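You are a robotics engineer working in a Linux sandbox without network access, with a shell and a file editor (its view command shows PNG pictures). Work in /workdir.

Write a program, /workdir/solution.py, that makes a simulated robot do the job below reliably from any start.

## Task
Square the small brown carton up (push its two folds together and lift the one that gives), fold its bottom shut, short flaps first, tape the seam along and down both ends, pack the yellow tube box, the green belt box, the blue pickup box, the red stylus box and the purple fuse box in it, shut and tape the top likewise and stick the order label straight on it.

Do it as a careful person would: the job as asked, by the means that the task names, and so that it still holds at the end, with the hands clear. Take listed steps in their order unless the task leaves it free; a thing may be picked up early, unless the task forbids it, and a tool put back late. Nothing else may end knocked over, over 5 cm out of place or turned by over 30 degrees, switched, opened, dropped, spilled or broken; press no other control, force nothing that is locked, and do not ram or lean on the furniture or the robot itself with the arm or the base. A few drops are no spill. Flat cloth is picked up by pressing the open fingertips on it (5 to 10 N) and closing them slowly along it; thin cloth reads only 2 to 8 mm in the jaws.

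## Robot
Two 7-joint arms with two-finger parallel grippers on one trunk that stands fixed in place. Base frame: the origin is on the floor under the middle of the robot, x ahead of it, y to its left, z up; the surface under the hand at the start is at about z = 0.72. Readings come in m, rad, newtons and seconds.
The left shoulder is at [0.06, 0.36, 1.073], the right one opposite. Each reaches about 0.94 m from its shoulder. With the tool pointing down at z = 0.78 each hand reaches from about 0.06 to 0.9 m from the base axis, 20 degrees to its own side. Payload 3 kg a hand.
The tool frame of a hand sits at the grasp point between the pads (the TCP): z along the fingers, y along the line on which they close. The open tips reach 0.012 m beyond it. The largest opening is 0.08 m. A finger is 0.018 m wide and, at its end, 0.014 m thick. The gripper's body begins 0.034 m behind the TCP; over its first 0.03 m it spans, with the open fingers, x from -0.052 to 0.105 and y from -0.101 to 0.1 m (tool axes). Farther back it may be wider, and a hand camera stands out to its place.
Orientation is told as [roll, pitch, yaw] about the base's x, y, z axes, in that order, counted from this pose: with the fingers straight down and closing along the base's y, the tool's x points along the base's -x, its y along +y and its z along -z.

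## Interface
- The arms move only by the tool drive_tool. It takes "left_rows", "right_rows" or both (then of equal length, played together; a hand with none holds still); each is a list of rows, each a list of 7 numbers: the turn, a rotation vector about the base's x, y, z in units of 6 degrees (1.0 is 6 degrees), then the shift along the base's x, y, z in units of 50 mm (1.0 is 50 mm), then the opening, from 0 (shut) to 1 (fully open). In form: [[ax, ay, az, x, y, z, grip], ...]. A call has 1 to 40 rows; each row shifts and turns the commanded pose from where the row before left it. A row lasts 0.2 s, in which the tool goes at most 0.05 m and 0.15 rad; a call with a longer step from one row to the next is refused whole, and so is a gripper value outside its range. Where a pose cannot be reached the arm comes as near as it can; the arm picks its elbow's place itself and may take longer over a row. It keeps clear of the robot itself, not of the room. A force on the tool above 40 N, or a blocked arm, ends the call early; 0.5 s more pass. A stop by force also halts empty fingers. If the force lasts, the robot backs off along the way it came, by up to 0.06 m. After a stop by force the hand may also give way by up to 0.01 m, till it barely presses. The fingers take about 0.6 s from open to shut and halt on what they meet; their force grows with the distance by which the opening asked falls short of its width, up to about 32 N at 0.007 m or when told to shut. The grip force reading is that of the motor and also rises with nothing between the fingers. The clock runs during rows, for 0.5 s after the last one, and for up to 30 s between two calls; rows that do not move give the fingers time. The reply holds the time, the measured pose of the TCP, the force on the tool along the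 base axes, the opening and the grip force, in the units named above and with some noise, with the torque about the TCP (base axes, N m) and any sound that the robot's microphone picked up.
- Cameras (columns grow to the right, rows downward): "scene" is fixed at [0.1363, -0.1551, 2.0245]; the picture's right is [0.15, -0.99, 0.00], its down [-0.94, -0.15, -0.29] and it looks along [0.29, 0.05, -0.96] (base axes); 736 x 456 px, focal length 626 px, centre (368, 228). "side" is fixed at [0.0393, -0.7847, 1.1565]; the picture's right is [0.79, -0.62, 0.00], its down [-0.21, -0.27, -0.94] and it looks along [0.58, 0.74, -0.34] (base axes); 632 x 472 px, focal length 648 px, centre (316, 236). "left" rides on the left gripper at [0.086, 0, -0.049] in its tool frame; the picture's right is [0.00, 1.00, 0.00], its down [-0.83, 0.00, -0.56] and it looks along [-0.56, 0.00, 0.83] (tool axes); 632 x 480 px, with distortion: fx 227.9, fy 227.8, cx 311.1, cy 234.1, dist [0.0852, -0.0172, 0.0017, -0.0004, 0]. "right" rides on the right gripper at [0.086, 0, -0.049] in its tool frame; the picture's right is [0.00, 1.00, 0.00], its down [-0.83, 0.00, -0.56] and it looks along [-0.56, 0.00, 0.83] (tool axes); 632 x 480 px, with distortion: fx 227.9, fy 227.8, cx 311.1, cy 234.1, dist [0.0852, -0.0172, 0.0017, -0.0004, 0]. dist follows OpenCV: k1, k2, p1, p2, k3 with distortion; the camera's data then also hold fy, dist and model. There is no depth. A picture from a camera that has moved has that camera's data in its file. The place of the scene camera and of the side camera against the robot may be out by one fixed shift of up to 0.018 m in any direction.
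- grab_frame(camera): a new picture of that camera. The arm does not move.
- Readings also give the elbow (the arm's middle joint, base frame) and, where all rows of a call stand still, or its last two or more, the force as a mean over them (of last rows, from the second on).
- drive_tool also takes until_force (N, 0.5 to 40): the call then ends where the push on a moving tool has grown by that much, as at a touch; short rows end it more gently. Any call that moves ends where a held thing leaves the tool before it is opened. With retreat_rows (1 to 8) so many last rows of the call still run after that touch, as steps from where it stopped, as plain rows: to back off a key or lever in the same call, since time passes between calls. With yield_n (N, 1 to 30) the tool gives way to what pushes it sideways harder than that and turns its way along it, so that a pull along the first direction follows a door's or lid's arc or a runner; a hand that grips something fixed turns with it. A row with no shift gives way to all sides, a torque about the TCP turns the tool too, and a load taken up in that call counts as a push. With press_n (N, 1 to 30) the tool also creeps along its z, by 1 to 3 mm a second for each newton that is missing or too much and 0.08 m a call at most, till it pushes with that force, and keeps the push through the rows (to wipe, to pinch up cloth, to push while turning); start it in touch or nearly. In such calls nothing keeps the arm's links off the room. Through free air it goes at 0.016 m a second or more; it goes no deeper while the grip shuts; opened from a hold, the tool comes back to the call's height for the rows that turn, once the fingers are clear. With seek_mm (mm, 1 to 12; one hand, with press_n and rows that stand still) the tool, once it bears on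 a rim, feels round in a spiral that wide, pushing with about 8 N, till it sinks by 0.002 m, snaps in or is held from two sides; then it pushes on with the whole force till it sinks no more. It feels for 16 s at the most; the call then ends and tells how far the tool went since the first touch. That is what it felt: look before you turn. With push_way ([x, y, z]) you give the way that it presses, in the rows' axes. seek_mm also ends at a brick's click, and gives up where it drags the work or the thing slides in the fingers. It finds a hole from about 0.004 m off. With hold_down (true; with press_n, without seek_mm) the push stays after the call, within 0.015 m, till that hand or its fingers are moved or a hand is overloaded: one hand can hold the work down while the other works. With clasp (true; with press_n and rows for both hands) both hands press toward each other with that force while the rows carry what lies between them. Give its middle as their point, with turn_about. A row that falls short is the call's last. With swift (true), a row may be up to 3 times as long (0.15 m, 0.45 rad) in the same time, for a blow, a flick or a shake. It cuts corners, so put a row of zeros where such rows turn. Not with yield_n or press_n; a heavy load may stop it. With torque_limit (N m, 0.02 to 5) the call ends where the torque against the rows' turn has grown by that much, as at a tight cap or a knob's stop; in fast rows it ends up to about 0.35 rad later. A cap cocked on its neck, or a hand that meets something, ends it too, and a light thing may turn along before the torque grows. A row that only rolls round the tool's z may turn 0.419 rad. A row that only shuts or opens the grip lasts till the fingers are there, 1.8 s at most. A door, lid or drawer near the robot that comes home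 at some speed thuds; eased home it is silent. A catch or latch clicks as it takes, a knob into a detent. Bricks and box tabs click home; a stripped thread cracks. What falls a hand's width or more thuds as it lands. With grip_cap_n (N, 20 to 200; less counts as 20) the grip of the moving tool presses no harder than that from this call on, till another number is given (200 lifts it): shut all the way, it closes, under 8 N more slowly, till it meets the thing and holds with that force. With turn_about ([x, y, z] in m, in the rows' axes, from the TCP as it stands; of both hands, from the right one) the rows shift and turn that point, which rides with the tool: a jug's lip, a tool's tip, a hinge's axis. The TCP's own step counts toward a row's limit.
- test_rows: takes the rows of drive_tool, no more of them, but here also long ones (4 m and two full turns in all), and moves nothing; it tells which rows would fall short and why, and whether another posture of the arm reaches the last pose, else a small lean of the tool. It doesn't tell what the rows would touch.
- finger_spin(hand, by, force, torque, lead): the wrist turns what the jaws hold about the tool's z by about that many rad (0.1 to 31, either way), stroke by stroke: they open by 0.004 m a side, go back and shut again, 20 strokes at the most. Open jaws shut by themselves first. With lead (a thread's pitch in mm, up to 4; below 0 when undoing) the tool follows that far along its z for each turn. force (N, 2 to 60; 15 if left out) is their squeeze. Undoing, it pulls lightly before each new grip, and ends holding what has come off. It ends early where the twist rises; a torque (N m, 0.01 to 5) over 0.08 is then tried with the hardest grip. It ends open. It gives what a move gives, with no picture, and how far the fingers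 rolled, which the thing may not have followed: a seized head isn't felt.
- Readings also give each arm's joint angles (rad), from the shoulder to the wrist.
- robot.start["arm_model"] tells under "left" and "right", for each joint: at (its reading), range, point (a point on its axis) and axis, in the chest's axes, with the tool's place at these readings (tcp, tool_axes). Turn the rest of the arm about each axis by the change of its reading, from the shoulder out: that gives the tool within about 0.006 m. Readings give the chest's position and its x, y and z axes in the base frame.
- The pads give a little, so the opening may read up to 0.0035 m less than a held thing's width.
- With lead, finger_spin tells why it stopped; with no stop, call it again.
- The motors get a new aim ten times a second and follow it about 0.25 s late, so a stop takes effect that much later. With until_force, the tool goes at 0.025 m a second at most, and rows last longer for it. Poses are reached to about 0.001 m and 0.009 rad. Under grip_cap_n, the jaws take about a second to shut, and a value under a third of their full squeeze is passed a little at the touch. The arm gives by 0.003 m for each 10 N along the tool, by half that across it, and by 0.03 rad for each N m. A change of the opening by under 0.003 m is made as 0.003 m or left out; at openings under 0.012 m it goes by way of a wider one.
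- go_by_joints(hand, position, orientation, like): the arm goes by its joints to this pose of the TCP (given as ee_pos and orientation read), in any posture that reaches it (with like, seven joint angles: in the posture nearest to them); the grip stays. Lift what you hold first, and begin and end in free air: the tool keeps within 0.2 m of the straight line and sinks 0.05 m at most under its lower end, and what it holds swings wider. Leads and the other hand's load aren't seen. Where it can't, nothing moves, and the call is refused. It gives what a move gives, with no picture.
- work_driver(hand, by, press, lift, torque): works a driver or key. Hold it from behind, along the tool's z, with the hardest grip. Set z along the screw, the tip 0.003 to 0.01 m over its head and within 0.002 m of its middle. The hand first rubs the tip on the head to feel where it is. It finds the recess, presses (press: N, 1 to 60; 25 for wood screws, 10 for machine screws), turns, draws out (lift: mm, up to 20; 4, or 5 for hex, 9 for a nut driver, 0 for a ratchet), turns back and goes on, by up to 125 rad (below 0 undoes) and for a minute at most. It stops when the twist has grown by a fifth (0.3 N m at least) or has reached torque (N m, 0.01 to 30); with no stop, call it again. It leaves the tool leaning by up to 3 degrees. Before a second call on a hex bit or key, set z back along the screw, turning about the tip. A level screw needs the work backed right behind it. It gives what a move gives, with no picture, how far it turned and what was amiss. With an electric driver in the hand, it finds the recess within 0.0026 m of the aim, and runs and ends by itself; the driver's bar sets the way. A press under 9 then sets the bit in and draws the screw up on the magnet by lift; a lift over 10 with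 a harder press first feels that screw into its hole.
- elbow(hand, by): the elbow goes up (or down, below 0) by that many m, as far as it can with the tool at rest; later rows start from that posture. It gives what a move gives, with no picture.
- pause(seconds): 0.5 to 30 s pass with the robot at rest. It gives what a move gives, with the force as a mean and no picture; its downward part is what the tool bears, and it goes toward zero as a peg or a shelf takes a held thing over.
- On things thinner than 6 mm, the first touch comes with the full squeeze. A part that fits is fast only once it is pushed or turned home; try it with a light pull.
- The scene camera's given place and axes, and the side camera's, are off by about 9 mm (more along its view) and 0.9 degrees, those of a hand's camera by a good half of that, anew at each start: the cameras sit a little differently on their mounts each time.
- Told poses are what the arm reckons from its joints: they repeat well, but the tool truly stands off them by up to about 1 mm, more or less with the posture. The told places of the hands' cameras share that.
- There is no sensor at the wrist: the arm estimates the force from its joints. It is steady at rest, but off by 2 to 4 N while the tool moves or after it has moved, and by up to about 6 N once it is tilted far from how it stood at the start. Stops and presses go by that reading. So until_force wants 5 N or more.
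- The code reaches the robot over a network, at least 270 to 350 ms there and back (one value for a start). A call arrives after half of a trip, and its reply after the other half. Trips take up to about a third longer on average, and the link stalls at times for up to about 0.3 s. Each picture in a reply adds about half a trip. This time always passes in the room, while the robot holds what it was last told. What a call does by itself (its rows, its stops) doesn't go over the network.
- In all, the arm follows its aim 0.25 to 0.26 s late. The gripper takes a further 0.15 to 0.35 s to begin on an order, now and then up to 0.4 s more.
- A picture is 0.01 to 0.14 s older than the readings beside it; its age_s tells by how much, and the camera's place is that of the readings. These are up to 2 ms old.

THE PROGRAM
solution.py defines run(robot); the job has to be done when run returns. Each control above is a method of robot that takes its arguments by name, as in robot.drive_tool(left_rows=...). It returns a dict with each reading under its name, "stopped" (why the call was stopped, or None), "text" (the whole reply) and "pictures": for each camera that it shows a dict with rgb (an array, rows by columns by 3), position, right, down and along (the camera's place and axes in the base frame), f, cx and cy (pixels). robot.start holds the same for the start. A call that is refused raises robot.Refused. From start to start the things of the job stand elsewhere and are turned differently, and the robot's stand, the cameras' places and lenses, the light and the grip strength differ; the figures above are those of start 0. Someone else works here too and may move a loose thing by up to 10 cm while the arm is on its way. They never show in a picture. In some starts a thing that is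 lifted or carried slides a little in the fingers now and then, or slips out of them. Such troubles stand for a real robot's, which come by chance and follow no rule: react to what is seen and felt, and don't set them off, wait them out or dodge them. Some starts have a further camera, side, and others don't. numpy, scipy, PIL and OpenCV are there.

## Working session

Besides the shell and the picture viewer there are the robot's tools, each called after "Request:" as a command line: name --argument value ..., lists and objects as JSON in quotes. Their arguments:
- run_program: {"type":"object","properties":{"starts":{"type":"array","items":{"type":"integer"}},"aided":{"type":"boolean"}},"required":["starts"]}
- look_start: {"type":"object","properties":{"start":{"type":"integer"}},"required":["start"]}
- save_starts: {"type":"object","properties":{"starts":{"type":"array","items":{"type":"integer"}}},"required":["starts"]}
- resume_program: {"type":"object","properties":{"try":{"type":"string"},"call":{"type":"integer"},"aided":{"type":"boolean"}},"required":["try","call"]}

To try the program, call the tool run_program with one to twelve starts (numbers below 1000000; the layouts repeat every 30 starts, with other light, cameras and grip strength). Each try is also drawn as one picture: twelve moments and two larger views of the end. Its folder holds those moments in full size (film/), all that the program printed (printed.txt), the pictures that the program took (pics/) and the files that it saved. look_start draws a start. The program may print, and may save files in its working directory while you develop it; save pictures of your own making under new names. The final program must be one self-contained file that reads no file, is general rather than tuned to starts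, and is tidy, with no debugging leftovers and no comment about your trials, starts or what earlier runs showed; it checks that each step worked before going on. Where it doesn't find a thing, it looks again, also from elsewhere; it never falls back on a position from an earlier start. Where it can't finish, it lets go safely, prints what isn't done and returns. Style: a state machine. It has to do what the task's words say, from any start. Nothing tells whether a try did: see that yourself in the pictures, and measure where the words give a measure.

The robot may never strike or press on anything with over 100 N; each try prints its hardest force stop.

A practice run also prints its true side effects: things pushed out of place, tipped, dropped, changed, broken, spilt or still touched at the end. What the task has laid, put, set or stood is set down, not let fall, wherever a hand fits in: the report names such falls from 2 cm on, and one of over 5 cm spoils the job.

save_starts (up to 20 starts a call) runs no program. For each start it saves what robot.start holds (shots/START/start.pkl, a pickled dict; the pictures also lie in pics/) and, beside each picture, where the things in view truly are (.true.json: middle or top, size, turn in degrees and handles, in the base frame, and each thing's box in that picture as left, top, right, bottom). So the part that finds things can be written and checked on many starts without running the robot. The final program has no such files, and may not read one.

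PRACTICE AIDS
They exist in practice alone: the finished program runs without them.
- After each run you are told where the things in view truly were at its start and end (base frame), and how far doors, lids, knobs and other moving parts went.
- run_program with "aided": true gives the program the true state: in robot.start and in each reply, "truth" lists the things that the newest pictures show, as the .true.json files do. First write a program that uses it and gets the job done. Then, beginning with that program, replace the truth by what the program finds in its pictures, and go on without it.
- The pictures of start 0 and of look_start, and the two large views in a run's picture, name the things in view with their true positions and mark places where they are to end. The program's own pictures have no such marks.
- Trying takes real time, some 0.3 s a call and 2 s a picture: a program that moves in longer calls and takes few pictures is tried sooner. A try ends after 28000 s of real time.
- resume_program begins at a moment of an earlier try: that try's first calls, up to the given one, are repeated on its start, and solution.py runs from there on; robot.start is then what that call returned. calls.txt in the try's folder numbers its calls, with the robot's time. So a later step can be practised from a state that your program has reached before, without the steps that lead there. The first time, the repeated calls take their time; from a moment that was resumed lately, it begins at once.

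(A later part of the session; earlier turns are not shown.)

Request:
run_program --starts '[6020,6024,6025,6026,6027,6028,6029,6030,6031,6032,6033,6034]'

```text
start 6020: the program ran to its end; ended at 731 s after 269 calls; force stops 1, the hardest at 48 N; side effects: none; picture: runs/125_start6020/film.png
truly, at the start (base frame, m): small brown carton middle [0.485, 0.118, 0.732], turned -90.0 degrees; yellow tube box middle [0.635, 0.305, 0.747], turned -90.0 degrees; small brown carton inside top [0.448, 0.117, 0.801], turned -90.0 degrees; green belt box middle [0.555, 0.305, 0.741], turned -90.0 degrees; blue pickup box middle [0.47, 0.35, 0.747], turned -90.0 degrees; red stylus box middle [0.47, 0.27, 0.743], turned -90.0 degrees; purple fuse box middle [0.39, 0.305, 0.741], turned -90.0 degrees; order label middle [0.573, -0.208, 0.805], turned -90.0 degrees; small brown carton back top flap middle [0.563, -0.017, 0.74], turned to 0.0 degrees (shut 90.0, open 0.0); small brown carton back wall middle [0.485, -0.017, 0.74], turned to 178.0 degrees (shut 90.0, open 0.0); packing job board middle [0.51, 0.0, 0.725], turned -90.0 degrees; carton leaflet middle [0.783, 0.0, 0.853], turned -90.0 degrees; small brown carton left wall middle [0.485, 0.15, 0.738], turned to 2.0 degrees (shut 90.0, open 0.0); small brown carton left bottom flap middle [0.411, 0.15, 0.738], turned to 0.0 degrees (shut 90.0, open 0.0); small brown carton back bottom flap middle [0.407, -0.017, 0.74], turned to 0.0 degrees (shut 90.0, open 0.0); small brown carton right bottom flap middle [0.411, -0.05, 0.734], turned to -0.0 degrees (shut 90.0, open 0.0)
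truly, at the end (base frame, m): small brown carton middle [0.494, -0.022, 0.775], turned -146.0 degrees; yellow tube box middle [0.487, 0.067, 0.754], turned 34.0 degrees; small brown carton inside top [0.455, 0.036, 0.738], turned -146.0 degrees; green belt box middle [0.488, 0.068, 0.782], turned 33.0 degrees; blue pickup box middle [0.401, 0.004, 0.754], turned -147.0 degrees; red stylus box middle [0.447, 0.014, 0.746], turned 123.0 degrees; purple fuse box middle [0.402, 0.004, 0.782], turned -148.0 degrees; order label middle [0.431, 0.066, 0.82], turned -56.0 degrees; small brown carton front top flap middle [0.475, 0.007, 0.818], turned to 90.3 degrees (shut 90.0, open 0.0); small brown carton back top flap middle [0.431, 0.061, 0.818], turned to 90.3 degrees (shut 90.0, open 0.0); small brown carton back wall middle [0.411, 0.09, 0.775], turned to 92.9 degrees (shut 90.0, open 0.0); small brown carton left top flap middle [0.51, 0.07, 0.814], turned to 90.0 degrees (shut 90.0, open 0.0); small brown carton right top flap middle [0.396, -0.002, 0.814], turned to 90.0 degrees (shut 90.0, open 0.0); label feeder middle [0.611, -0.208, 0.767], turned -90.0 degrees; small brown carton right wall middle [0.368, -0.022, 0.775], turned to 87.1 degrees (shut 90.0, open 0.0); small brown carton left wall middle [0.537, 0.091, 0.775], turned to 87.1 degrees (shut 90.0, open 0.0)
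truly, parts that move: small brown carton back top flap turns from 90 (shut) to 0 (open) degrees: 0 at the start, -100 to 90.3 on the way, 90.3 at the end; small brown carton back wall turns from 90 (shut) to 0 (open) degrees: 178 at the start, 88.6 to 178 on the way, 92.9 at the end; small brown carton left wall turns from 90 (shut) to 0 (open) degrees: 2 at the start, 2 to 91.4 on the way, 87.1 at the end; small brown carton left bottom flap turns from 90 (shut) to 0 (open) degrees: 0 at the start, 0 to 90.2 on the way, 89.7 at the end; small brown carton back bottom flap turns from 90 (shut) to 0 (open) degrees: 0 at the start, -1.5 to 90.3 on the way, 90 at the end; small brown carton right bottom flap turns from 90 (shut) to 0 (open) degrees: -0 at the start, -0 to 90 on the way, 89.7 at the end; small brown carton front bottom flap turns from 90 (shut) to 0 (open) degrees: 0 at the start, -6.1 to 90.4 on the way, 90 at the end; small brown carton left top flap turns from 90 (shut) to 0 (open) degrees: 0 at the start, -0.3 to 90 on the way, 90 at the end
In 'fold_long': stopped in row 26 (left hand): the force on the tool passed its limit at 48 N (the readings are from after the stop); the commanded pose is now the measured one
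While withdrawing: a pose was out of reach
The carton is packed, taped and labelled.

start 6024: the program ran to its end; ended at 669 s after 268 calls; force stops 0; side effects: none; picture: runs/125_start6024/film.png
truly, at the start (base frame, m): small brown carton middle [0.635, 0.018, 0.732], turned -90.0 degrees; yellow tube box middle [0.785, 0.205, 0.747], turned -90.0 degrees; small brown carton inside top [0.598, 0.017, 0.801], turned -90.0 degrees; green belt box middle [0.705, 0.205, 0.741], turned -90.0 degrees; blue pickup box middle [0.807, 0.302, 0.744], turned 14.0 degrees; red stylus box middle [0.777, 0.012, 0.743], turned 10.0 degrees; purple fuse box middle [0.564, 0.176, 0.741], turned -50.0 degrees; order label middle [0.723, -0.308, 0.805], turned -90.0 degrees; small brown carton right bottom flap middle [0.561, -0.15, 0.734], turned to -0.0 degrees (shut 90.0, open 0.0); small brown carton back bottom flap middle [0.557, -0.117, 0.74], turned to 0.0 degrees (shut 90.0, open 0.0); small brown carton right wall middle [0.635, -0.15, 0.734], turned to 2.0 degrees (shut 90.0, open 0.0); small brown carton back wall middle [0.635, -0.117, 0.74], turned to 178.0 degrees (shut 90.0, open 0.0); small brown carton right top flap middle [0.709, -0.15, 0.734], turned to -0.0 degrees (shut 90.0, open 0.0); packing job board middle [0.66, -0.1, 0.725], turned -90.0 degrees; small brown carton back top flap middle [0.713, -0.117, 0.74], turned to 0.0 degrees (shut 90.0, open 0.0); label feeder middle [0.761, -0.308, 0.767], turned -90.0 degrees
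truly, at the end (base frame, m): small brown carton middle [0.608, -0.109, 0.775], turned -179.0 degrees; yellow tube box middle [0.651, -0.033, 0.754], turned 0.0 degrees; small brown carton inside top [0.607, -0.04, 0.738], turned -179.0 degrees; green belt box middle [0.652, -0.032, 0.782], turned 1.0 degrees; blue pickup box middle [0.544, -0.038, 0.754], turned -90.0 degrees; red stylus box middle [0.589, -0.053, 0.746], turned -89.0 degrees; purple fuse box middle [0.543, -0.038, 0.782], turned -179.0 degrees; order label middle [0.605, -0.004, 0.82], turned -89.0 degrees; small brown carton front top flap middle [0.607, -0.075, 0.818], turned to 90.3 degrees (shut 90.0, open 0.0); small brown carton back top flap middle [0.599, -0.005, 0.818], turned to 90.3 degrees (shut 90.0, open 0.0); small brown carton back wall middle [0.598, 0.029, 0.775], turned to 92.9 degrees (shut 90.0, open 0.0); small brown carton left top flap middle [0.671, -0.04, 0.814], turned to 89.9 degrees (shut 90.0, open 0.0); small brown carton right top flap middle [0.536, -0.04, 0.814], turned to 90.0 degrees (shut 90.0, open 0.0); small brown carton right wall middle [0.502, -0.042, 0.775], turned to 87.1 degrees (shut 90.0, open 0.0); small brown carton left wall middle [0.705, -0.037, 0.775], turned to 87.1 degrees (shut 90.0, open 0.0); small brown carton front bottom flap middle [0.607, -0.075, 0.732], turned to 90.0 degrees (shut 90.0, open 0.0)
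truly, parts that move: small brown carton right bottom flap turns from 90 (shut) to 0 (open) degrees: -0 at the start, -0 to 90 on the way, 89.7 at the end; small brown carton back bottom flap turns from 90 (shut) to 0 (open) degrees: 0 at the start, -1.5 to 90.3 on the way, 90 at the end; small brown carton right wall turns from 90 (shut) to 0 (open) degrees: 2 at the start, 2 to 91.2 on the way, 87.1 at the end; small brown carton back wall turns from 90 (shut) to 0 (open) degrees: 178 at the start, 88.8 to 178 on the way, 92.9 at the end; small brown carton right top flap turns from 90 (shut) to 0 (open) degrees: -0 at the start, -0 to 90 on the way, 90 at the end; small brown carton back top flap turns from 90 (shut) to 0 (open) degrees: 0 at the start, -100 to 90.3 on the way, 90.3 at the end; small brown carton left bottom flap turns from 90 (shut) to 0 (open) degrees: 0 at the start, 0 to 90 on the way, 89.7 at the end; small brown carton front bottom flap turns from 90 (shut) to 0 (open) degrees: 0 at the start, 0 to 90.4 on the way, 90 at the end
The carton is packed, taped and labelled.

start 6025: the program ran to its end; ended at 708 s after 267 calls; force stops 0; side effects: none; picture: runs/125_start6025/film.png
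truly, at the start (base frame, m): small brown carton middle [0.435, 0.018, 0.732], turned -90.0 degrees; yellow tube box middle [0.585, 0.205, 0.747], turned -90.0 degrees; small brown carton inside top [0.398, 0.017, 0.801], turned -90.0 degrees; green belt box middle [0.505, 0.205, 0.741], turned -90.0 degrees; blue pickup box middle [0.42, 0.25, 0.747], turned -90.0 degrees; red stylus box middle [0.42, 0.17, 0.743], turned -90.0 degrees; purple fuse box middle [0.34, 0.205, 0.741], turned -90.0 degrees; order label middle [0.523, -0.308, 0.805], turned -90.0 degrees; small brown carton back top flap middle [0.513, -0.117, 0.74], turned to 0.0 degrees (shut 90.0, open 0.0); small brown carton back wall middle [0.435, -0.117, 0.74], turned to 178.0 degrees (shut 90.0, open 0.0); packing job board middle [0.46, -0.1, 0.725], turned -90.0 degrees; small brown carton front top flap middle [0.513, 0.018, 0.732], turned to 0.0 degrees (shut 90.0, open 0.0); small brown carton left top flap middle [0.509, 0.05, 0.738], turned to 0.0 degrees (shut 90.0, open 0.0); small brown carton left wall middle [0.435, 0.05, 0.738], turned to 2.0 degrees (shut 90.0, open 0.0); small brown carton back bottom flap middle [0.357, -0.117, 0.74], turned to 0.0 degrees (shut 90.0, open 0.0); carton leaflet middle [0.733, -0.1, 0.853], turned -90.0 degrees
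truly, at the end (base frame, m): small brown carton middle [0.441, -0.073, 0.775], turned -145.0 degrees; yellow tube box middle [0.436, 0.015, 0.754], turned 34.0 degrees; small brown carton inside top [0.401, -0.016, 0.738], turned -145.0 degrees; green belt box middle [0.436, 0.016, 0.782], turned 34.0 degrees; blue pickup box middle [0.35, -0.049, 0.754], turned -146.0 degrees; red stylus box middle [0.396, -0.036, 0.746], turned 124.0 degrees; purple fuse box middle [0.349, -0.048, 0.782], turned -147.0 degrees; order label middle [0.379, 0.012, 0.82], turned -55.0 degrees; small brown carton front top flap middle [0.421, -0.045, 0.818], turned to 90.3 degrees (shut 90.0, open 0.0); small brown carton back top flap middle [0.377, 0.01, 0.818], turned to 90.3 degrees (shut 90.0, open 0.0); small brown carton back wall middle [0.357, 0.038, 0.775], turned to 92.5 degrees (shut 90.0, open 0.0); small brown carton left top flap middle [0.455, 0.02, 0.814], turned to 89.9 degrees (shut 90.0, open 0.0); small brown carton right top flap middle [0.343, -0.055, 0.814], turned to 90.0 degrees (shut 90.0, open 0.0); packing job board middle [0.46, -0.1, 0.725], turned -90.0 degrees; small brown carton left wall middle [0.483, 0.04, 0.775], turned to 87.5 degrees (shut 90.0, open 0.0); small brown carton right wall middle [0.315, -0.075, 0.775], turned to 87.5 degrees (shut 90.0, open 0.0)
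truly, parts that move: small brown carton back top flap turns from 90 (shut) to 0 (open) degrees: 0 at the start, -100.6 to 90.3 on the way, 90.3 at the end; small brown carton back wall turns from 90 (shut) to 0 (open) degrees: 178 at the start, 89.2 to 178 on the way, 92.5 at the end; small brown carton front top flap turns from 90 (shut) to 0 (open) degrees: 0 at the start, -100.3 to 90.4 on the way, 90.3 at the end; small brown carton left top flap turns from 90 (shut) to 0 (open) degrees: 0 at the start, 0 to 90.6 on the way, 89.9 at the end; small brown carton left wall turns from 90 (shut) to 0 (open) degrees: 2 at the start, 2 to 90.8 on the way, 87.5 at the end; small brown carton back bottom flap turns from 90 (shut) to 0 (open) degrees: 0 at the start, -1.5 to 90.3 on the way, 90 at the end; small brown carton left bottom flap turns from 90 (shut) to 0 (open) degrees: 0 at the start, 0 to 90.2 on the way, 89.7 at the end; small brown carton front bottom flap turns from 90 (shut) to 0 (open) degrees: 0 at the start, 0 to 90.4 on the way, 90 at the end
The carton is packed, taped and labelled.

start 6026: the program ran to its end; ended at 762 s after 321 calls; force stops 0; side effects: none; picture: runs/125_start6026/film.png
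truly, at the start (base frame, m): small brown carton middle [0.535, 0.118, 0.732], turned -90.0 degrees; yellow tube box middle [0.685, 0.305, 0.747], turned -90.0 degrees; small brown carton inside top [0.498, 0.117, 0.801], turned -90.0 degrees; green belt box middle [0.605, 0.305, 0.741], turned -90.0 degrees; blue pickup box middle [0.469, 0.373, 0.747], turned 79.0 degrees; red stylus box middle [0.759, 0.277, 0.733], turned 56.0 degrees; purple fuse box middle [0.44, 0.305, 0.741], turned -90.0 degrees; order label middle [0.623, -0.208, 0.805], turned -90.0 degrees; small brown carton back wall middle [0.535, -0.017, 0.74], turned to 178.0 degrees (shut 90.0, open 0.0); small brown carton back top flap middle [0.613, -0.017, 0.74], turned to 0.0 degrees (shut 90.0, open 0.0); packing job board middle [0.56, 0.0, 0.725], turned -90.0 degrees; small brown carton back bottom flap middle [0.457, -0.017, 0.74], turned to 0.0 degrees (shut 90.0, open 0.0); small brown carton right bottom flap middle [0.461, -0.05, 0.734], turned to -0.0 degrees (shut 90.0, open 0.0); small brown carton front top flap middle [0.613, 0.118, 0.732], turned to 0.0 degrees (shut 90.0, open 0.0); small brown carton left wall middle [0.535, 0.15, 0.738], turned to 2.0 degrees (shut 90.0, open 0.0); label feeder middle [0.661, -0.208, 0.767], turned -90.0 degrees
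truly, at the end (base frame, m): small brown carton middle [0.527, -0.048, 0.775], turned -159.0 degrees; yellow tube box middle [0.541, 0.037, 0.754], turned 20.0 degrees; small brown carton inside top [0.502, 0.016, 0.738], turned -159.0 degrees; green belt box middle [0.541, 0.038, 0.782], turned 20.0 degrees; blue pickup box middle [0.442, -0.004, 0.754], turned -160.0 degrees; red stylus box middle [0.491, -0.003, 0.746], turned -70.0 degrees; purple fuse box middle [0.443, -0.002, 0.782], turned -160.0 degrees; order label middle [0.485, 0.049, 0.82], turned -69.0 degrees; small brown carton back top flap middle [0.484, 0.047, 0.818], turned to 90.3 degrees (shut 90.0, open 0.0); small brown carton front top flap middle [0.515, -0.016, 0.818], turned to 90.3 degrees (shut 90.0, open 0.0); small brown carton back wall middle [0.472, 0.079, 0.775], turned to 92.8 degrees (shut 90.0, open 0.0); small brown carton right top flap middle [0.436, -0.007, 0.814], turned to 90.0 degrees (shut 90.0, open 0.0); small brown carton left top flap middle [0.563, 0.038, 0.814], turned to 90.0 degrees (shut 90.0, open 0.0); label feeder middle [0.661, -0.208, 0.767], turned -90.0 degrees; small brown carton left wall middle [0.594, 0.052, 0.775], turned to 87.2 degrees (shut 90.0, open 0.0); small brown carton right wall middle [0.404, -0.021, 0.775], turned to 87.2 degrees (shut 90.0, open 0.0)
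truly, parts that move: small brown carton back wall turns from 90 (shut) to 0 (open) degrees: 178 at the start, 88.7 to 178 on the way, 92.8 at the end; small brown carton back top flap turns from 90 (shut) to 0 (open) degrees: 0 at the start, -100.2 to 90.3 on the way, 90.3 at the end; small brown carton back bottom flap turns from 90 (shut) to 0 (open) degrees: 0 at the start, -1.5 to 90.3 on the way, 90 at the end; small brown carton right bottom flap turns from 90 (shut) to 0 (open) degrees: -0 at the start, -0 to 90.1 on the way, 89.7 at the end; small brown carton front top flap turns from 90 (shut) to 0 (open) degrees: 0 at the start, -100.4 to 90.4 on the way, 90.3 at the end; small brown carton left wall turns from 90 (shut) to 0 (open) degrees: 2 at the start, 2 to 91.3 on the way, 87.2 at the end; small brown carton left bottom flap turns from 90 (shut) to 0 (open) degrees: 0 at the start, 0 to 90 on the way, 89.7 at the end; small brown carton front bottom flap turns from 90 (shut) to 0 (open) degrees: 0 at the start, 0 to 90.4 on the way, 90 at the end
In 'pack': stopped in row 4 (left hand): the held thing left the tool; the commanded pose is now the measured one
In 'pack': stopped in row 5 (left hand): the held thing left the tool; the commanded pose is now the measured one
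The carton is packed, taped and labelled.

start 6027: the program ran to its end; ended at 750 s after 294 calls; force stops 1, the hardest at 40 N; side effects: none; picture: runs/125_start6027/film.png
truly, at the start (base frame, m): small brown carton middle [0.485, 0.068, 0.732], turned -90.0 degrees; yellow tube box middle [0.72, 0.23, 0.737], turned 48.0 degrees; small brown carton inside top [0.448, 0.067, 0.801], turned -90.0 degrees; green belt box middle [0.555, 0.255, 0.741], turned -90.0 degrees; blue pickup box middle [0.427, 0.356, 0.743], turned -5.0 degrees; red stylus box middle [0.47, 0.22, 0.743], turned -90.0 degrees; purple fuse box middle [0.394, 0.201, 0.741], turned 161.0 degrees; order label middle [0.573, -0.258, 0.805], turned -90.0 degrees; small brown carton back top flap middle [0.563, -0.067, 0.74], turned to 0.0 degrees (shut 90.0, open 0.0); small brown carton back wall middle [0.485, -0.067, 0.74], turned to 178.0 degrees (shut 90.0, open 0.0); label feeder middle [0.611, -0.258, 0.767], turned -90.0 degrees; packing job board middle [0.51, -0.05, 0.725], turned -90.0 degrees; carton leaflet middle [0.783, -0.05, 0.853], turned -90.0 degrees; small brown carton back bottom flap middle [0.407, -0.067, 0.74], turned to 0.0 degrees (shut 90.0, open 0.0); small brown carton right bottom flap middle [0.411, -0.1, 0.734], turned to -0.0 degrees (shut 90.0, open 0.0); small brown carton front top flap middle [0.563, 0.068, 0.732], turned to 0.0 degrees (shut 90.0, open 0.0)
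truly, at the end (base frame, m): small brown carton middle [0.497, -0.023, 0.775], turned -149.0 degrees; yellow tube box middle [0.498, 0.064, 0.754], turned -149.0 degrees; small brown carton inside top [0.462, 0.036, 0.738], turned -149.0 degrees; green belt box middle [0.497, 0.064, 0.782], turned 30.0 degrees; blue pickup box middle [0.408, 0.007, 0.754], turned -60.0 degrees; red stylus box middle [0.454, 0.015, 0.746], turned 120.0 degrees; purple fuse box middle [0.407, 0.007, 0.782], turned 30.0 degrees; order label middle [0.441, 0.064, 0.82], turned -59.0 degrees; small brown carton front top flap middle [0.479, 0.006, 0.818], turned to 90.3 degrees (shut 90.0, open 0.0); small brown carton back top flap middle [0.438, 0.063, 0.818], turned to 90.3 degrees (shut 90.0, open 0.0); small brown carton back wall middle [0.421, 0.092, 0.775], turned to 92.8 degrees (shut 90.0, open 0.0); small brown carton right top flap middle [0.4, 0.001, 0.814], turned to 90.0 degrees (shut 90.0, open 0.0); small brown carton left top flap middle [0.518, 0.068, 0.814], turned to 90.0 degrees (shut 90.0, open 0.0); packing job board middle [0.51, -0.05, 0.725], turned -90.0 degrees; small brown carton right wall middle [0.371, -0.018, 0.775], turned to 87.2 degrees (shut 90.0, open 0.0); small brown carton left wall middle [0.546, 0.087, 0.775], turned to 87.2 degrees (shut 90.0, open 0.0)
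truly, parts that move: small brown carton back top flap turns from 90 (shut) to 0 (open) degrees: 0 at the start, -100.5 to 90.3 on the way, 90.3 at the end; small brown carton back wall turns from 90 (shut) to 0 (open) degrees: 178 at the start, 89.7 to 178 on the way, 92.8 at the end; small brown carton back bottom flap turns from 90 (shut) to 0 (open) degrees: 0 at the start, -1.5 to 90.3 on the way, 90 at the end; small brown carton right bottom flap turns from 90 (shut) to 0 (open) degrees: -0 at the start, -0 to 90 on the way, 89.7 at the end; small brown carton front top flap turns from 90 (shut) to 0 (open) degrees: 0 at the start, -99.7 to 90.4 on the way, 90.3 at the end; small brown carton left bottom flap turns from 90 (shut) to 0 (open) degrees: 0 at the start, 0 to 90 on the way, 89.7 at the end; small brown carton left wall turns from 90 (shut) to 0 (open) degrees: 2 at the start, 2 to 90.3 on the way, 87.2 at the end; small brown carton front bottom flap turns from 90 (shut) to 0 (open) degrees: 0 at the start, 0 to 90.4 on the way, 90.1 at the end
In 'clear': the purple fuse box is not between the fingers
The carton is packed, taped and labelled.

start 6028: the program ran to its end; ended at 920 s after 409 calls; force stops 0; side effects: none; picture: runs/125_start6028/film.png
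truly, at the start (base frame, m): small brown carton middle [0.635, -0.032, 0.732], turned -90.0 degrees; yellow tube box middle [0.785, 0.155, 0.747], turned -90.0 degrees; small brown carton inside top [0.598, -0.033, 0.801], turned -90.0 degrees; green belt box middle [0.863, 0.125, 0.736], turned -25.0 degrees; blue pickup box middle [0.507, 0.206, 0.747], turned 81.0 degrees; red stylus box middle [0.8, -0.042, 0.743], turned -170.0 degrees; purple fuse box middle [0.533, 0.119, 0.741], turned -109.0 degrees; order label middle [0.723, -0.358, 0.805], turned -90.0 degrees; small brown carton right bottom flap middle [0.561, -0.2, 0.734], turned to -0.0 degrees (shut 90.0, open 0.0); small brown carton right wall middle [0.635, -0.2, 0.734], turned to 2.0 degrees (shut 90.0, open 0.0); small brown carton back bottom flap middle [0.557, -0.167, 0.74], turned to 0.0 degrees (shut 90.0, open 0.0); small brown carton back wall middle [0.635, -0.167, 0.74], turned to 178.0 degrees (shut 90.0, open 0.0); label feeder middle [0.761, -0.358, 0.767], turned -90.0 degrees; small brown carton right top flap middle [0.709, -0.2, 0.734], turned to -0.0 degrees (shut 90.0, open 0.0); small brown carton back top flap middle [0.713, -0.167, 0.74], turned to 0.0 degrees (shut 90.0, open 0.0); packing job board middle [0.66, -0.15, 0.725], turned -90.0 degrees
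truly, at the end (base frame, m): small brown carton middle [0.616, -0.141, 0.775], turned 179.0 degrees; yellow tube box middle [0.66, -0.067, 0.754], turned -1.0 degrees; small brown carton inside top [0.616, -0.071, 0.738], turned 179.0 degrees; green belt box middle [0.667, -0.065, 0.782], turned 180.0 degrees; blue pickup box middle [0.556, -0.068, 0.754], turned -2.0 degrees; red stylus box middle [0.594, -0.081, 0.748], turned -90.0 degrees; purple fuse box middle [0.558, -0.066, 0.782], turned 179.0 degrees; order label middle [0.612, -0.037, 0.82], turned -91.0 degrees; small brown carton back top flap middle [0.61, -0.036, 0.818], turned to 90.3 degrees (shut 90.0, open 0.0); small brown carton front top flap middle [0.616, -0.106, 0.818], turned to 90.3 degrees (shut 90.0, open 0.0); small brown carton back wall middle [0.611, -0.002, 0.775], turned to 92.9 degrees (shut 90.0, open 0.0); small brown carton left top flap middle [0.681, -0.074, 0.814], turned to 89.9 degrees (shut 90.0, open 0.0); small brown carton right top flap middle [0.546, -0.069, 0.814], turned to 89.9 degrees (shut 90.0, open 0.0); small brown carton left wall middle [0.715, -0.072, 0.775], turned to 87.1 degrees (shut 90.0, open 0.0); small brown carton right wall middle [0.511, -0.07, 0.775], turned to 87.1 degrees (shut 90.0, open 0.0); packing job board middle [0.66, -0.15, 0.725], turned -90.0 degrees
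truly, parts that move: small brown carton right bottom flap turns from 90 (shut) to 0 (open) degrees: -0 at the start, -0 to 90 on the way, 89.7 at the end; small brown carton right wall turns from 90 (shut) to 0 (open) degrees: 2 at the start, 2 to 90.1 on the way, 87.1 at the end; small brown carton back bottom flap turns from 90 (shut) to 0 (open) degrees: 0 at the start, -1.5 to 90.3 on the way, 90 at the end; small brown carton back wall turns from 90 (shut) to 0 (open) degrees: 178 at the start, 89.9 to 178 on the way, 92.9 at the end; small brown carton right top flap turns from 90 (shut) to 0 (open) degrees: -0 at the start, -0 to 90 on the way, 89.9 at the end; small brown carton back top flap turns from 90 (shut) to 0 (open) degrees: 0 at the start, -100.2 to 90.3 on the way, 90.3 at the end; small brown carton left bottom flap turns from 90 (shut) to 0 (open) degrees: 0 at the start, 0 to 90 on the way, 89.7 at the end; small brown carton front bottom flap turns from 90 (shut) to 0 (open) degrees: 0 at the start, 0 to 90.4 on the way, 90 at the end
In 'clear': stopped in row 6 (left hand): the held thing left the tool; the commanded pose is now the measured one
In 'tape': stopped in row 6 (right hand): the held thing left the tool; the commanded pose is now the measured one
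In 'pack': stopped in row 5 (left hand): the held thing left the tool; the commanded pose is now the measured one
In 'pack': a pose was out of reach
In 'pack': stopped in row 3 (left hand): the held thing left the tool; the commanded pose is now the measured one
The carton is packed, taped and labelled.

start 6029: the program ran to its end; ended at 687 s after 270 calls; force stops 0; side effects: none; picture: runs/125_start6029/film.png
truly, at the start (base frame, m): small brown carton middle [0.58, 0.057, 0.732], turned -90.0 degrees; yellow tube box middle [0.729, 0.245, 0.747], turned -90.0 degrees; small brown carton inside top [0.543, 0.057, 0.801], turned -90.0 degrees; green belt box middle [0.649, 0.245, 0.741], turned -90.0 degrees; blue pickup box middle [0.444, 0.322, 0.747], turned -173.0 degrees; red stylus box middle [0.564, 0.21, 0.743], turned -90.0 degrees; purple fuse box middle [0.484, 0.245, 0.741], turned -90.0 degrees; order label middle [0.669, -0.268, 0.805], turned -90.0 degrees; label feeder middle [0.707, -0.268, 0.767], turned -90.0 degrees; small brown carton back top flap middle [0.658, -0.077, 0.74], turned to 0.0 degrees (shut 90.0, open 0.0); small brown carton back wall middle [0.58, -0.078, 0.74], turned to 178.0 degrees (shut 90.0, open 0.0); packing job board middle [0.605, -0.06, 0.725], turned -90.0 degrees; small brown carton right bottom flap middle [0.507, -0.11, 0.734], turned to -0.0 degrees (shut 90.0, open 0.0); small brown carton back bottom flap middle [0.503, -0.078, 0.74], turned to 0.0 degrees (shut 90.0, open 0.0); carton leaflet middle [0.883, -0.05, 0.853], turned -90.0 degrees; small brown carton front top flap middle [0.658, 0.058, 0.732], turned to 0.0 degrees (shut 90.0, open 0.0)
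truly, at the end (base frame, m): small brown carton middle [0.569, -0.082, 0.775], turned -169.0 degrees; yellow tube box middle [0.597, 0.001, 0.754], turned 10.0 degrees; small brown carton inside top [0.557, -0.013, 0.738], turned -169.0 degrees; green belt box middle [0.598, 0.002, 0.782], turned 10.0 degrees; blue pickup box middle [0.497, -0.02, 0.754], turned 100.0 degrees; red stylus box middle [0.542, -0.029, 0.746], turned -79.0 degrees; purple fuse box middle [0.495, -0.02, 0.782], turned -170.0 degrees; order label middle [0.546, 0.02, 0.82], turned -79.0 degrees; small brown carton back top flap middle [0.544, 0.02, 0.818], turned to 90.3 degrees (shut 90.0, open 0.0); small brown carton front top flap middle [0.563, -0.048, 0.818], turned to 90.3 degrees (shut 90.0, open 0.0); small brown carton back wall middle [0.537, 0.053, 0.775], turned to 92.9 degrees (shut 90.0, open 0.0); small brown carton right top flap middle [0.487, -0.025, 0.814], turned to 89.9 degrees (shut 90.0, open 0.0); small brown carton left top flap middle [0.62, -0.003, 0.814], turned to 89.9 degrees (shut 90.0, open 0.0); label feeder middle [0.707, -0.268, 0.767], turned -90.0 degrees; small brown carton left wall middle [0.653, 0.005, 0.775], turned to 87.1 degrees (shut 90.0, open 0.0); small brown carton right wall middle [0.453, -0.033, 0.775], turned to 87.1 degrees (shut 90.0, open 0.0)
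truly, parts that move: small brown carton back top flap turns from 90 (shut) to 0 (open) degrees: 0 at the start, -101.3 to 90.3 on the way, 90.3 at the end; small brown carton back wall turns from 90 (shut) to 0 (open) degrees: 178 at the start, 89.2 to 178 on the way, 92.9 at the end; small brown carton right bottom flap turns from 90 (shut) to 0 (open) degrees: -0 at the start, -0 to 90.5 on the way, 89.7 at the end; small brown carton back bottom flap turns from 90 (shut) to 0 (open) degrees: 0 at the start, -1.5 to 90.3 on the way, 90 at the end; small brown carton front top flap turns from 90 (shut) to 0 (open) degrees: 0 at the start, -99.8 to 90.4 on the way, 90.3 at the end; small brown carton left bottom flap turns from 90 (shut) to 0 (open) degrees: 0 at the start, 0 to 90.2 on the way, 89.7 at the end; small brown carton front bottom flap turns from 90 (shut) to 0 (open) degrees: 0 at the start, 0 to 90.4 on the way, 90 at the end; small brown carton left wall turns from 90 (shut) to 0 (open) degrees: 2 at the start, 2 to 90.8 on the way, 87.1 at the end
In 'pack': the yellow tube box is not between the fingers
The carton is packed, taped and labelled.

start 6030: the program ran to its end; ended at 649 s after 252 calls; force stops 0; side effects: none; picture: runs/125_start6030/film.png
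truly, at the start (base frame, m): small brown carton middle [0.528, -0.084, 0.732], turned -90.0 degrees; yellow tube box middle [0.679, 0.102, 0.747], turned -90.0 degrees; small brown carton inside top [0.491, -0.084, 0.801], turned -90.0 degrees; green belt box middle [0.599, 0.103, 0.741], turned -90.0 degrees; blue pickup box middle [0.514, 0.148, 0.747], turned -90.0 degrees; red stylus box middle [0.513, 0.068, 0.743], turned -90.0 degrees; purple fuse box middle [0.434, 0.104, 0.741], turned -90.0 degrees; order label middle [0.614, -0.41, 0.805], turned -90.0 degrees; small brown carton back wall middle [0.527, -0.219, 0.74], turned to 178.0 degrees (shut 90.0, open 0.0); small brown carton back bottom flap middle [0.449, -0.219, 0.74], turned to 0.0 degrees (shut 90.0, open 0.0); small brown carton right bottom flap middle [0.453, -0.251, 0.734], turned to -0.0 degrees (shut 90.0, open 0.0); small brown carton back top flap middle [0.604, -0.22, 0.74], turned to 0.0 degrees (shut 90.0, open 0.0); packing job board middle [0.552, -0.202, 0.725], turned -90.0 degrees; small brown carton front bottom flap middle [0.45, -0.084, 0.732], turned to 0.0 degrees (shut 90.0, open 0.0); small brown carton left wall middle [0.528, -0.052, 0.738], turned to 2.0 degrees (shut 90.0, open 0.0); small brown carton front top flap middle [0.605, -0.085, 0.732], turned to 0.0 degrees (shut 90.0, open 0.0)
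truly, at the end (base frame, m): small brown carton middle [0.526, -0.189, 0.775], turned -159.0 degrees; yellow tube box middle [0.541, -0.101, 0.754], turned 20.0 degrees; small brown carton inside top [0.502, -0.124, 0.738], turned -159.0 degrees; green belt box middle [0.542, -0.101, 0.782], turned 21.0 degrees; blue pickup box middle [0.442, -0.142, 0.754], turned -160.0 degrees; red stylus box middle [0.49, -0.142, 0.746], turned 109.0 degrees; purple fuse box middle [0.443, -0.142, 0.782], turned -160.0 degrees; order label middle [0.485, -0.093, 0.82], turned -69.0 degrees; small brown carton front top flap middle [0.514, -0.156, 0.818], turned to 90.3 degrees (shut 90.0, open 0.0); small brown carton back top flap middle [0.483, -0.094, 0.818], turned to 90.3 degrees (shut 90.0, open 0.0); small brown carton back wall middle [0.471, -0.061, 0.775], turned to 92.8 degrees (shut 90.0, open 0.0); small brown carton left top flap middle [0.562, -0.103, 0.814], turned to 90.0 degrees (shut 90.0, open 0.0); small brown carton right top flap middle [0.435, -0.147, 0.814], turned to 90.0 degrees (shut 90.0, open 0.0); packing job board middle [0.552, -0.202, 0.725], turned -90.0 degrees; small brown carton left wall middle [0.594, -0.089, 0.775], turned to 87.2 degrees (shut 90.0, open 0.0); small brown carton right wall middle [0.403, -0.161, 0.775], turned to 87.2 degrees (shut 90.0, open 0.0)
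truly, parts that move: small brown carton back wall turns from 90 (shut) to 0 (open) degrees: 178 at the start, 89.9 to 178 on the way, 92.8 at the end; small brown carton back bottom flap turns from 90 (shut) to 0 (open) degrees: 0 at the start, -1.5 to 90.3 on the way, 90 at the end; small brown carton right bottom flap turns from 90 (shut) to 0 (open) degrees: -0 at the start, -0 to 90.1 on the way, 89.7 at the end; small brown carton back top flap turns from 90 (shut) to 0 (open) degrees: 0 at the start, -100.4 to 90.3 on the way, 90.3 at the end; small brown carton front bottom flap turns from 90 (shut) to 0 (open) degrees: 0 at the start, 0 to 90.4 on the way, 90.1 at the end; small brown carton left wall turns from 90 (shut) to 0 (open) degrees: 2 at the start, 2 to 90.1 on the way, 87.2 at the end; small brown carton front top flap turns from 90 (shut) to 0 (open) degrees: 0 at the start, -100.1 to 90.4 on the way, 90.3 at the end; small brown carton left bottom flap turns from 90 (shut) to 0 (open) degrees: 0 at the start, 0 to 90 on the way, 89.7 at the end
The carton is packed, taped and labelled.

start 6031: the program ran to its end; ended at 715 s after 295 calls; force stops 0; side effects: none; picture: runs/125_start6031/film.png
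truly, at the start (base frame, m): small brown carton middle [0.635, 0.118, 0.732], turned -90.0 degrees; yellow tube box middle [0.857, 0.286, 0.742], turned 63.0 degrees; small brown carton inside top [0.598, 0.117, 0.801], turned -90.0 degrees; green belt box middle [0.705, 0.305, 0.741], turned -90.0 degrees; blue pickup box middle [0.538, 0.398, 0.745], turned 97.0 degrees; red stylus box middle [0.62, 0.27, 0.743], turned -90.0 degrees; purple fuse box middle [0.562, 0.3, 0.741], turned -116.0 degrees; order label middle [0.723, -0.208, 0.805], turned -90.0 degrees; small brown carton back bottom flap middle [0.557, -0.017, 0.74], turned to 0.0 degrees (shut 90.0, open 0.0); small brown carton right bottom flap middle [0.561, -0.05, 0.734], turned to -0.0 degrees (shut 90.0, open 0.0); small brown carton back wall middle [0.635, -0.017, 0.74], turned to 178.0 degrees (shut 90.0, open 0.0); small brown carton right wall middle [0.635, -0.05, 0.734], turned to 2.0 degrees (shut 90.0, open 0.0); packing job board middle [0.66, 0.0, 0.725], turned -90.0 degrees; small brown carton back top flap middle [0.713, -0.017, 0.74], turned to 0.0 degrees (shut 90.0, open 0.0); small brown carton right top flap middle [0.709, -0.05, 0.734], turned to -0.0 degrees (shut 90.0, open 0.0); small brown carton front bottom flap middle [0.557, 0.118, 0.732], turned to 0.0 degrees (shut 90.0, open 0.0)
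truly, at the end (base frame, m): small brown carton middle [0.616, -0.051, 0.775], turned 180.0 degrees; yellow tube box middle [0.662, 0.024, 0.754], turned 179.0 degrees; small brown carton inside top [0.616, 0.018, 0.738], turned 180.0 degrees; green belt box middle [0.66, 0.024, 0.782], turned -1.0 degrees; blue pickup box middle [0.555, 0.023, 0.754], turned -2.0 degrees; red stylus box middle [0.6, 0.005, 0.746], turned 89.0 degrees; purple fuse box middle [0.555, 0.022, 0.782], turned 178.0 degrees; order label middle [0.613, 0.054, 0.82], turned -90.0 degrees; small brown carton back top flap middle [0.61, 0.053, 0.818], turned to 90.3 degrees (shut 90.0, open 0.0); small brown carton front top flap middle [0.616, -0.017, 0.818], turned to 90.3 degrees (shut 90.0, open 0.0); small brown carton back wall middle [0.61, 0.087, 0.775], turned to 92.8 degrees (shut 90.0, open 0.0); small brown carton right top flap middle [0.546, 0.02, 0.814], turned to 90.0 degrees (shut 90.0, open 0.0); small brown carton left top flap middle [0.68, 0.016, 0.814], turned to 90.0 degrees (shut 90.0, open 0.0); small brown carton left wall middle [0.715, 0.018, 0.775], turned to 87.2 degrees (shut 90.0, open 0.0); label feeder middle [0.761, -0.208, 0.767], turned -90.0 degrees; small brown carton right wall middle [0.511, 0.019, 0.775], turned to 87.2 degrees (shut 90.0, open 0.0)
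truly, parts that move: small brown carton back bottom flap turns from 90 (shut) to 0 (open) degrees: 0 at the start, -1.5 to 90.3 on the way, 90 at the end; small brown carton right bottom flap turns from 90 (shut) to 0 (open) degrees: -0 at the start, -0 to 90.1 on the way, 89.7 at the end; small brown carton back wall turns from 90 (shut) to 0 (open) degrees: 178 at the start, 89.7 to 178 on the way, 92.8 at the end; small brown carton right wall turns from 90 (shut) to 0 (open) degrees: 2 at the start, 2 to 90.3 on the way, 87.2 at the end; small brown carton back top flap turns from 90 (shut) to 0 (open) degrees: 0 at the start, -100.6 to 90.3 on the way, 90.3 at the end; small brown carton right top flap turns from 90 (shut) to 0 (open) degrees: -0 at the start, -0 to 90.2 on the way, 90 at the end; small brown carton front bottom flap turns from 90 (shut) to 0 (open) degrees: 0 at the start, 0 to 90.4 on the way, 90 at the end; small brown carton left bottom flap turns from 90 (shut) to 0 (open) degrees: 0 at the start, 0 to 90 on the way, 89.7 at the end
In 'pack': the yellow tube box is not between the fingers
The carton is packed, taped and labelled.

start 6032: the program ran to its end; ended at 697 s after 292 calls; force stops 1, the hardest at 40 N; side effects: none; picture: runs/125_start6032/film.png
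truly, at the start (base frame, m): small brown carton middle [0.635, 0.068, 0.732], turned -90.0 degrees; yellow tube box middle [0.785, 0.255, 0.747], turned -90.0 degrees; small brown carton inside top [0.598, 0.067, 0.801], turned -90.0 degrees; green belt box middle [0.705, 0.255, 0.741], turned -90.0 degrees; blue pickup box middle [0.698, 0.353, 0.744], turned -65.0 degrees; red stylus box middle [0.774, 0.062, 0.743], turned -176.0 degrees; purple fuse box middle [0.539, 0.242, 0.741], turned -132.0 degrees; order label middle [0.723, -0.258, 0.805], turned -90.0 degrees; small brown carton left bottom flap middle [0.561, 0.1, 0.738], turned to 0.0 degrees (shut 90.0, open 0.0); small brown carton right bottom flap middle [0.561, -0.1, 0.734], turned to -0.0 degrees (shut 90.0, open 0.0); small brown carton back bottom flap middle [0.557, -0.067, 0.74], turned to 0.0 degrees (shut 90.0, open 0.0); small brown carton back wall middle [0.635, -0.067, 0.74], turned to 178.0 degrees (shut 90.0, open 0.0); small brown carton front bottom flap middle [0.557, 0.068, 0.732], turned to 0.0 degrees (shut 90.0, open 0.0); small brown carton left wall middle [0.635, 0.1, 0.738], turned to 2.0 degrees (shut 90.0, open 0.0); packing job board middle [0.66, -0.05, 0.725], turned -90.0 degrees; small brown carton back top flap middle [0.713, -0.067, 0.74], turned to 0.0 degrees (shut 90.0, open 0.0)
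truly, at the end (base frame, m): small brown carton middle [0.612, -0.101, 0.775], turned -180.0 degrees; yellow tube box middle [0.658, -0.023, 0.754], turned 0.0 degrees; small brown carton inside top [0.612, -0.031, 0.738], turned -180.0 degrees; green belt box middle [0.659, -0.023, 0.782], turned 1.0 degrees; blue pickup box middle [0.553, -0.028, 0.754], turned 179.0 degrees; red stylus box middle [0.599, -0.044, 0.746], turned -91.0 degrees; purple fuse box middle [0.552, -0.027, 0.782], turned 180.0 degrees; order label middle [0.613, 0.005, 0.82], turned -90.0 degrees; small brown carton back top flap middle [0.607, 0.003, 0.818], turned to 90.3 degrees (shut 90.0, open 0.0); small brown carton front top flap middle [0.612, -0.066, 0.818], turned to 90.3 degrees (shut 90.0, open 0.0); small brown carton back wall middle [0.607, 0.038, 0.775], turned to 92.1 degrees (shut 90.0, open 0.0); small brown carton right top flap middle [0.542, -0.03, 0.814], turned to 90.0 degrees (shut 90.0, open 0.0); small brown carton left top flap middle [0.677, -0.032, 0.814], turned to 90.0 degrees (shut 90.0, open 0.0); small brown carton left wall middle [0.711, -0.031, 0.775], turned to 87.9 degrees (shut 90.0, open 0.0); small brown carton right wall middle [0.508, -0.031, 0.775], turned to 87.9 degrees (shut 90.0, open 0.0); label feeder middle [0.762, -0.258, 0.767], turned -90.0 degrees
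truly, parts that move: small brown carton left bottom flap turns from 90 (shut) to 0 (open) degrees: 0 at the start, 0 to 90 on the way, 89.7 at the end; small brown carton right bottom flap turns from 90 (shut) to 0 (open) degrees: -0 at the start, -0 to 90.1 on the way, 89.7 at the end; small brown carton back bottom flap turns from 90 (shut) to 0 (open) degrees: 0 at the start, -1.5 to 90.3 on the way, 90 at the end; small brown carton back wall turns from 90 (shut) to 0 (open) degrees: 178 at the start, 88.6 to 178 on the way, 92.1 at the end; small brown carton front bottom flap turns from 90 (shut) to 0 (open) degrees: 0 at the start, 0 to 90.4 on the way, 90 at the end; small brown carton left wall turns from 90 (shut) to 0 (open) degrees: 2 at the start, 2 to 91.4 on the way, 87.9 at the end; small brown carton back top flap turns from 90 (shut) to 0 (open) degrees: 0 at the start, -100.6 to 90.3 on the way, 90.3 at the end; small brown carton left top flap turns from 90 (shut) to 0 (open) degrees: 0 at the start, 0 to 90.7 on the way, 90 at the end
In 'clear': stopped in row 6 (left hand): the held thing left the tool; the commanded pose is now the measured one
In 'square': stopped in row 36 (right hand): the force on the tool passed its limit at 40 N (the readings are from after the stop); the commanded pose is now the measured one
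The carton is packed, taped and labelled.

start 6033: the program ran to its end; ended at 748 s after 277 calls; force stops 2, the hardest at 40 N; side effects: none; picture: runs/125_start6033/film.png
truly, at the start (base frame, m): small brown carton middle [0.435, 0.068, 0.732], turned -90.0 degrees; yellow tube box middle [0.585, 0.255, 0.747], turned -90.0 degrees; small brown carton inside top [0.398, 0.067, 0.801], turned -90.0 degrees; green belt box middle [0.505, 0.255, 0.741], turned -90.0 degrees; blue pickup box middle [0.366, 0.329, 0.747], turned 95.0 degrees; red stylus box middle [0.651, 0.192, 0.733], turned 96.0 degrees; purple fuse box middle [0.34, 0.255, 0.741], turned -90.0 degrees; order label middle [0.523, -0.258, 0.805], turned -90.0 degrees; carton leaflet middle [0.733, -0.05, 0.853], turned -90.0 degrees; label feeder middle [0.561, -0.258, 0.767], turned -90.0 degrees; small brown carton back top flap middle [0.513, -0.067, 0.74], turned to 0.0 degrees (shut 90.0, open 0.0); small brown carton back wall middle [0.435, -0.067, 0.74], turned to 178.0 degrees (shut 90.0, open 0.0); packing job board middle [0.46, -0.05, 0.725], turned -90.0 degrees; small brown carton left wall middle [0.435, 0.1, 0.738], turned to 2.0 degrees (shut 90.0, open 0.0); small brown carton left top flap middle [0.509, 0.1, 0.738], turned to 0.0 degrees (shut 90.0, open 0.0); small brown carton left bottom flap middle [0.361, 0.1, 0.738], turned to 0.0 degrees (shut 90.0, open 0.0)
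truly, at the end (base frame, m): small brown carton middle [0.436, -0.063, 0.775], turned -143.0 degrees; yellow tube box middle [0.426, 0.025, 0.754], turned 37.0 degrees; small brown carton inside top [0.394, -0.007, 0.738], turned -143.0 degrees; green belt box middle [0.425, 0.027, 0.782], turned 37.0 degrees; blue pickup box middle [0.343, -0.041, 0.754], turned 35.0 degrees; red stylus box middle [0.389, -0.029, 0.746], turned -54.0 degrees; purple fuse box middle [0.341, -0.041, 0.782], turned -145.0 degrees; order label middle [0.37, 0.021, 0.82], turned -53.0 degrees; small brown carton front top flap middle [0.415, -0.035, 0.818], turned to 90.3 degrees (shut 90.0, open 0.0); small brown carton back top flap middle [0.368, 0.017, 0.818], turned to 90.3 degrees (shut 90.0, open 0.0); small brown carton back wall middle [0.348, 0.045, 0.775], turned to 92.8 degrees (shut 90.0, open 0.0); small brown carton left top flap middle [0.447, 0.03, 0.814], turned to 90.0 degrees (shut 90.0, open 0.0); small brown carton right top flap middle [0.337, -0.048, 0.814], turned to 90.0 degrees (shut 90.0, open 0.0); label feeder middle [0.561, -0.258, 0.767], turned -90.0 degrees; small brown carton left wall middle [0.473, 0.052, 0.775], turned to 87.2 degrees (shut 90.0, open 0.0); small brown carton right wall middle [0.31, -0.07, 0.775], turned to 87.2 degrees (shut 90.0, open 0.0)
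truly, parts that move: small brown carton back top flap turns from 90 (shut) to 0 (open) degrees: 0 at the start, -100.6 to 90.4 on the way, 90.3 at the end; small brown carton back wall turns from 90 (shut) to 0 (open) degrees: 178 at the start, 89.2 to 178 on the way, 92.8 at the end; small brown carton left wall turns from 90 (shut) to 0 (open) degrees: 2 at the start, 2 to 90.8 on the way, 87.2 at the end; small brown carton left top flap turns from 90 (shut) to 0 (open) degrees: 0 at the start, 0 to 90.7 on the way, 90 at the end; small brown carton left bottom flap turns from 90 (shut) to 0 (open) degrees: 0 at the start, 0 to 90.3 on the way, 89.7 at the end; small brown carton front top flap turns from 90 (shut) to 0 (open) degrees: 0 at the start, -100.3 to 90.4 on the way, 90.3 at the end; small brown carton front bottom flap turns from 90 (shut) to 0 (open) degrees: 0 at the start, 0 to 90.4 on the way, 90.1 at the end; small brown carton right wall turns from 90 (shut) to 0 (open) degrees: 2 at the start, 2 to 90.8 on the way, 87.2 at the end
In 'square': stopped in row 11 (right hand): the force on the tool passed its limit at 40 N (the readings are from after the stop); the commanded pose is now the measured one
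The carton is packed, taped and labelled.

start 6034: the program ran to its end; ended at 689 s after 271 calls; force stops 1, the hardest at 40 N; side effects: none; picture: runs/125_start6034/film.png
truly, at the start (base frame, m): small brown carton middle [0.602, -0.055, 0.732], turned -91.0 degrees; yellow tube box middle [0.735, 0.155, 0.747], turned -90.0 degrees; small brown carton inside top [0.565, -0.054, 0.801], turned -91.0 degrees; green belt box middle [0.655, 0.155, 0.741], turned -90.0 degrees; blue pickup box middle [0.614, 0.253, 0.744], turned -42.0 degrees; red stylus box middle [0.501, 0.077, 0.743], turned 102.0 degrees; purple fuse box middle [0.514, 0.135, 0.741], turned -13.0 degrees; order label middle [0.673, -0.358, 0.805], turned -90.0 degrees; small brown carton back bottom flap middle [0.523, -0.188, 0.74], turned to 0.0 degrees (shut 90.0, open 0.0); small brown carton right bottom flap middle [0.526, -0.221, 0.734], turned to -0.0 degrees (shut 90.0, open 0.0); small brown carton back wall middle [0.6, -0.189, 0.74], turned to 178.0 degrees (shut 90.0, open 0.0); small brown carton right wall middle [0.6, -0.222, 0.734], turned to 2.0 degrees (shut 90.0, open 0.0); packing job board middle [0.61, -0.15, 0.725], turned -90.0 degrees; small brown carton back top flap middle [0.678, -0.19, 0.74], turned to 0.0 degrees (shut 90.0, open 0.0); small brown carton right top flap middle [0.673, -0.223, 0.734], turned to -0.0 degrees (shut 90.0, open 0.0); small brown carton front bottom flap middle [0.525, -0.053, 0.732], turned to 0.0 degrees (shut 90.0, open 0.0)
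truly, at the end (base frame, m): small brown carton middle [0.574, -0.137, 0.775], turned -170.0 degrees; yellow tube box middle [0.604, -0.055, 0.754], turned 10.0 degrees; small brown carton inside top [0.561, -0.069, 0.738], turned -170.0 degrees; green belt box middle [0.604, -0.053, 0.782], turned 10.0 degrees; blue pickup box middle [0.502, -0.076, 0.754], turned -171.0 degrees; red stylus box middle [0.549, -0.084, 0.746], turned -80.0 degrees; purple fuse box middle [0.501, -0.076, 0.782], turned -170.0 degrees; order label middle [0.553, -0.035, 0.82], turned -80.0 degrees; small brown carton front top flap middle [0.568, -0.103, 0.818], turned to 90.2 degrees (shut 90.0, open 0.0); small brown carton back top flap middle [0.549, -0.036, 0.818], turned to 90.3 degrees (shut 90.0, open 0.0); small brown carton back wall middle [0.543, -0.002, 0.775], turned to 92.9 degrees (shut 90.0, open 0.0); small brown carton left top flap middle [0.625, -0.059, 0.814], turned to 89.9 degrees (shut 90.0, open 0.0); small brown carton right top flap middle [0.492, -0.08, 0.814], turned to 89.9 degrees (shut 90.0, open 0.0); packing job board middle [0.61, -0.15, 0.725], turned -90.0 degrees; small brown carton left wall middle [0.658, -0.051, 0.775], turned to 87.1 degrees (shut 90.0, open 0.0); small brown carton right wall middle [0.458, -0.087, 0.775], turned to 87.1 degrees (shut 90.0, open 0.0)
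truly, parts that move: small brown carton back bottom flap turns from 90 (shut) to 0 (open) degrees: 0 at the start, -1.5 to 90.3 on the way, 90 at the end; small brown carton right bottom flap turns from 90 (shut) to 0 (open) degrees: -0 at the start, -0 to 90.1 on the way, 89.7 at the end; small brown carton back wall turns from 90 (shut) to 0 (open) degrees: 178 at the start, 90.1 to 178 on the way, 92.9 at the end; small brown carton right wall turns from 90 (shut) to 0 (open) degrees: 2 at the start, 2 to 89.9 on the way, 87.1 at the end; small brown carton back top flap turns from 90 (shut) to 0 (open) degrees: 0 at the start, -100.9 to 90.4 on the way, 90.3 at the end; small brown carton right top flap turns from 90 (shut) to 0 (open) degrees: -0 at the start, -0 to 90.1 on the way, 89.9 at the end; small brown carton front bottom flap turns from 90 (shut) to 0 (open) degrees: 0 at the start, 0 to 90.4 on the way, 90 at the end; small brown carton left bottom flap turns from 90 (shut) to 0 (open) degrees: 0 at the start, 0 to 90 on the way, 89.7 at the end
The carton is packed, taped and labelled.
```

```bash
cd /workdir; export OMP_NUM_THREADS=1; python3 tools/tape_plain.py 125 0 6 /tmp/tA.png; python3 tools/tape_plain.py 125 6 12 /tmp/tB.png
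```

```text
Traceback (most recent call last):
  File "/workdir/tools/tape_plain.py", line 30, in <module>
    fa,fb,a,b=last[k]; mid=(np.array(a['position'])+b['position'])/2; mid[2]=a['position'][2]-0.26
              ~~~~^^^
KeyError: True
```

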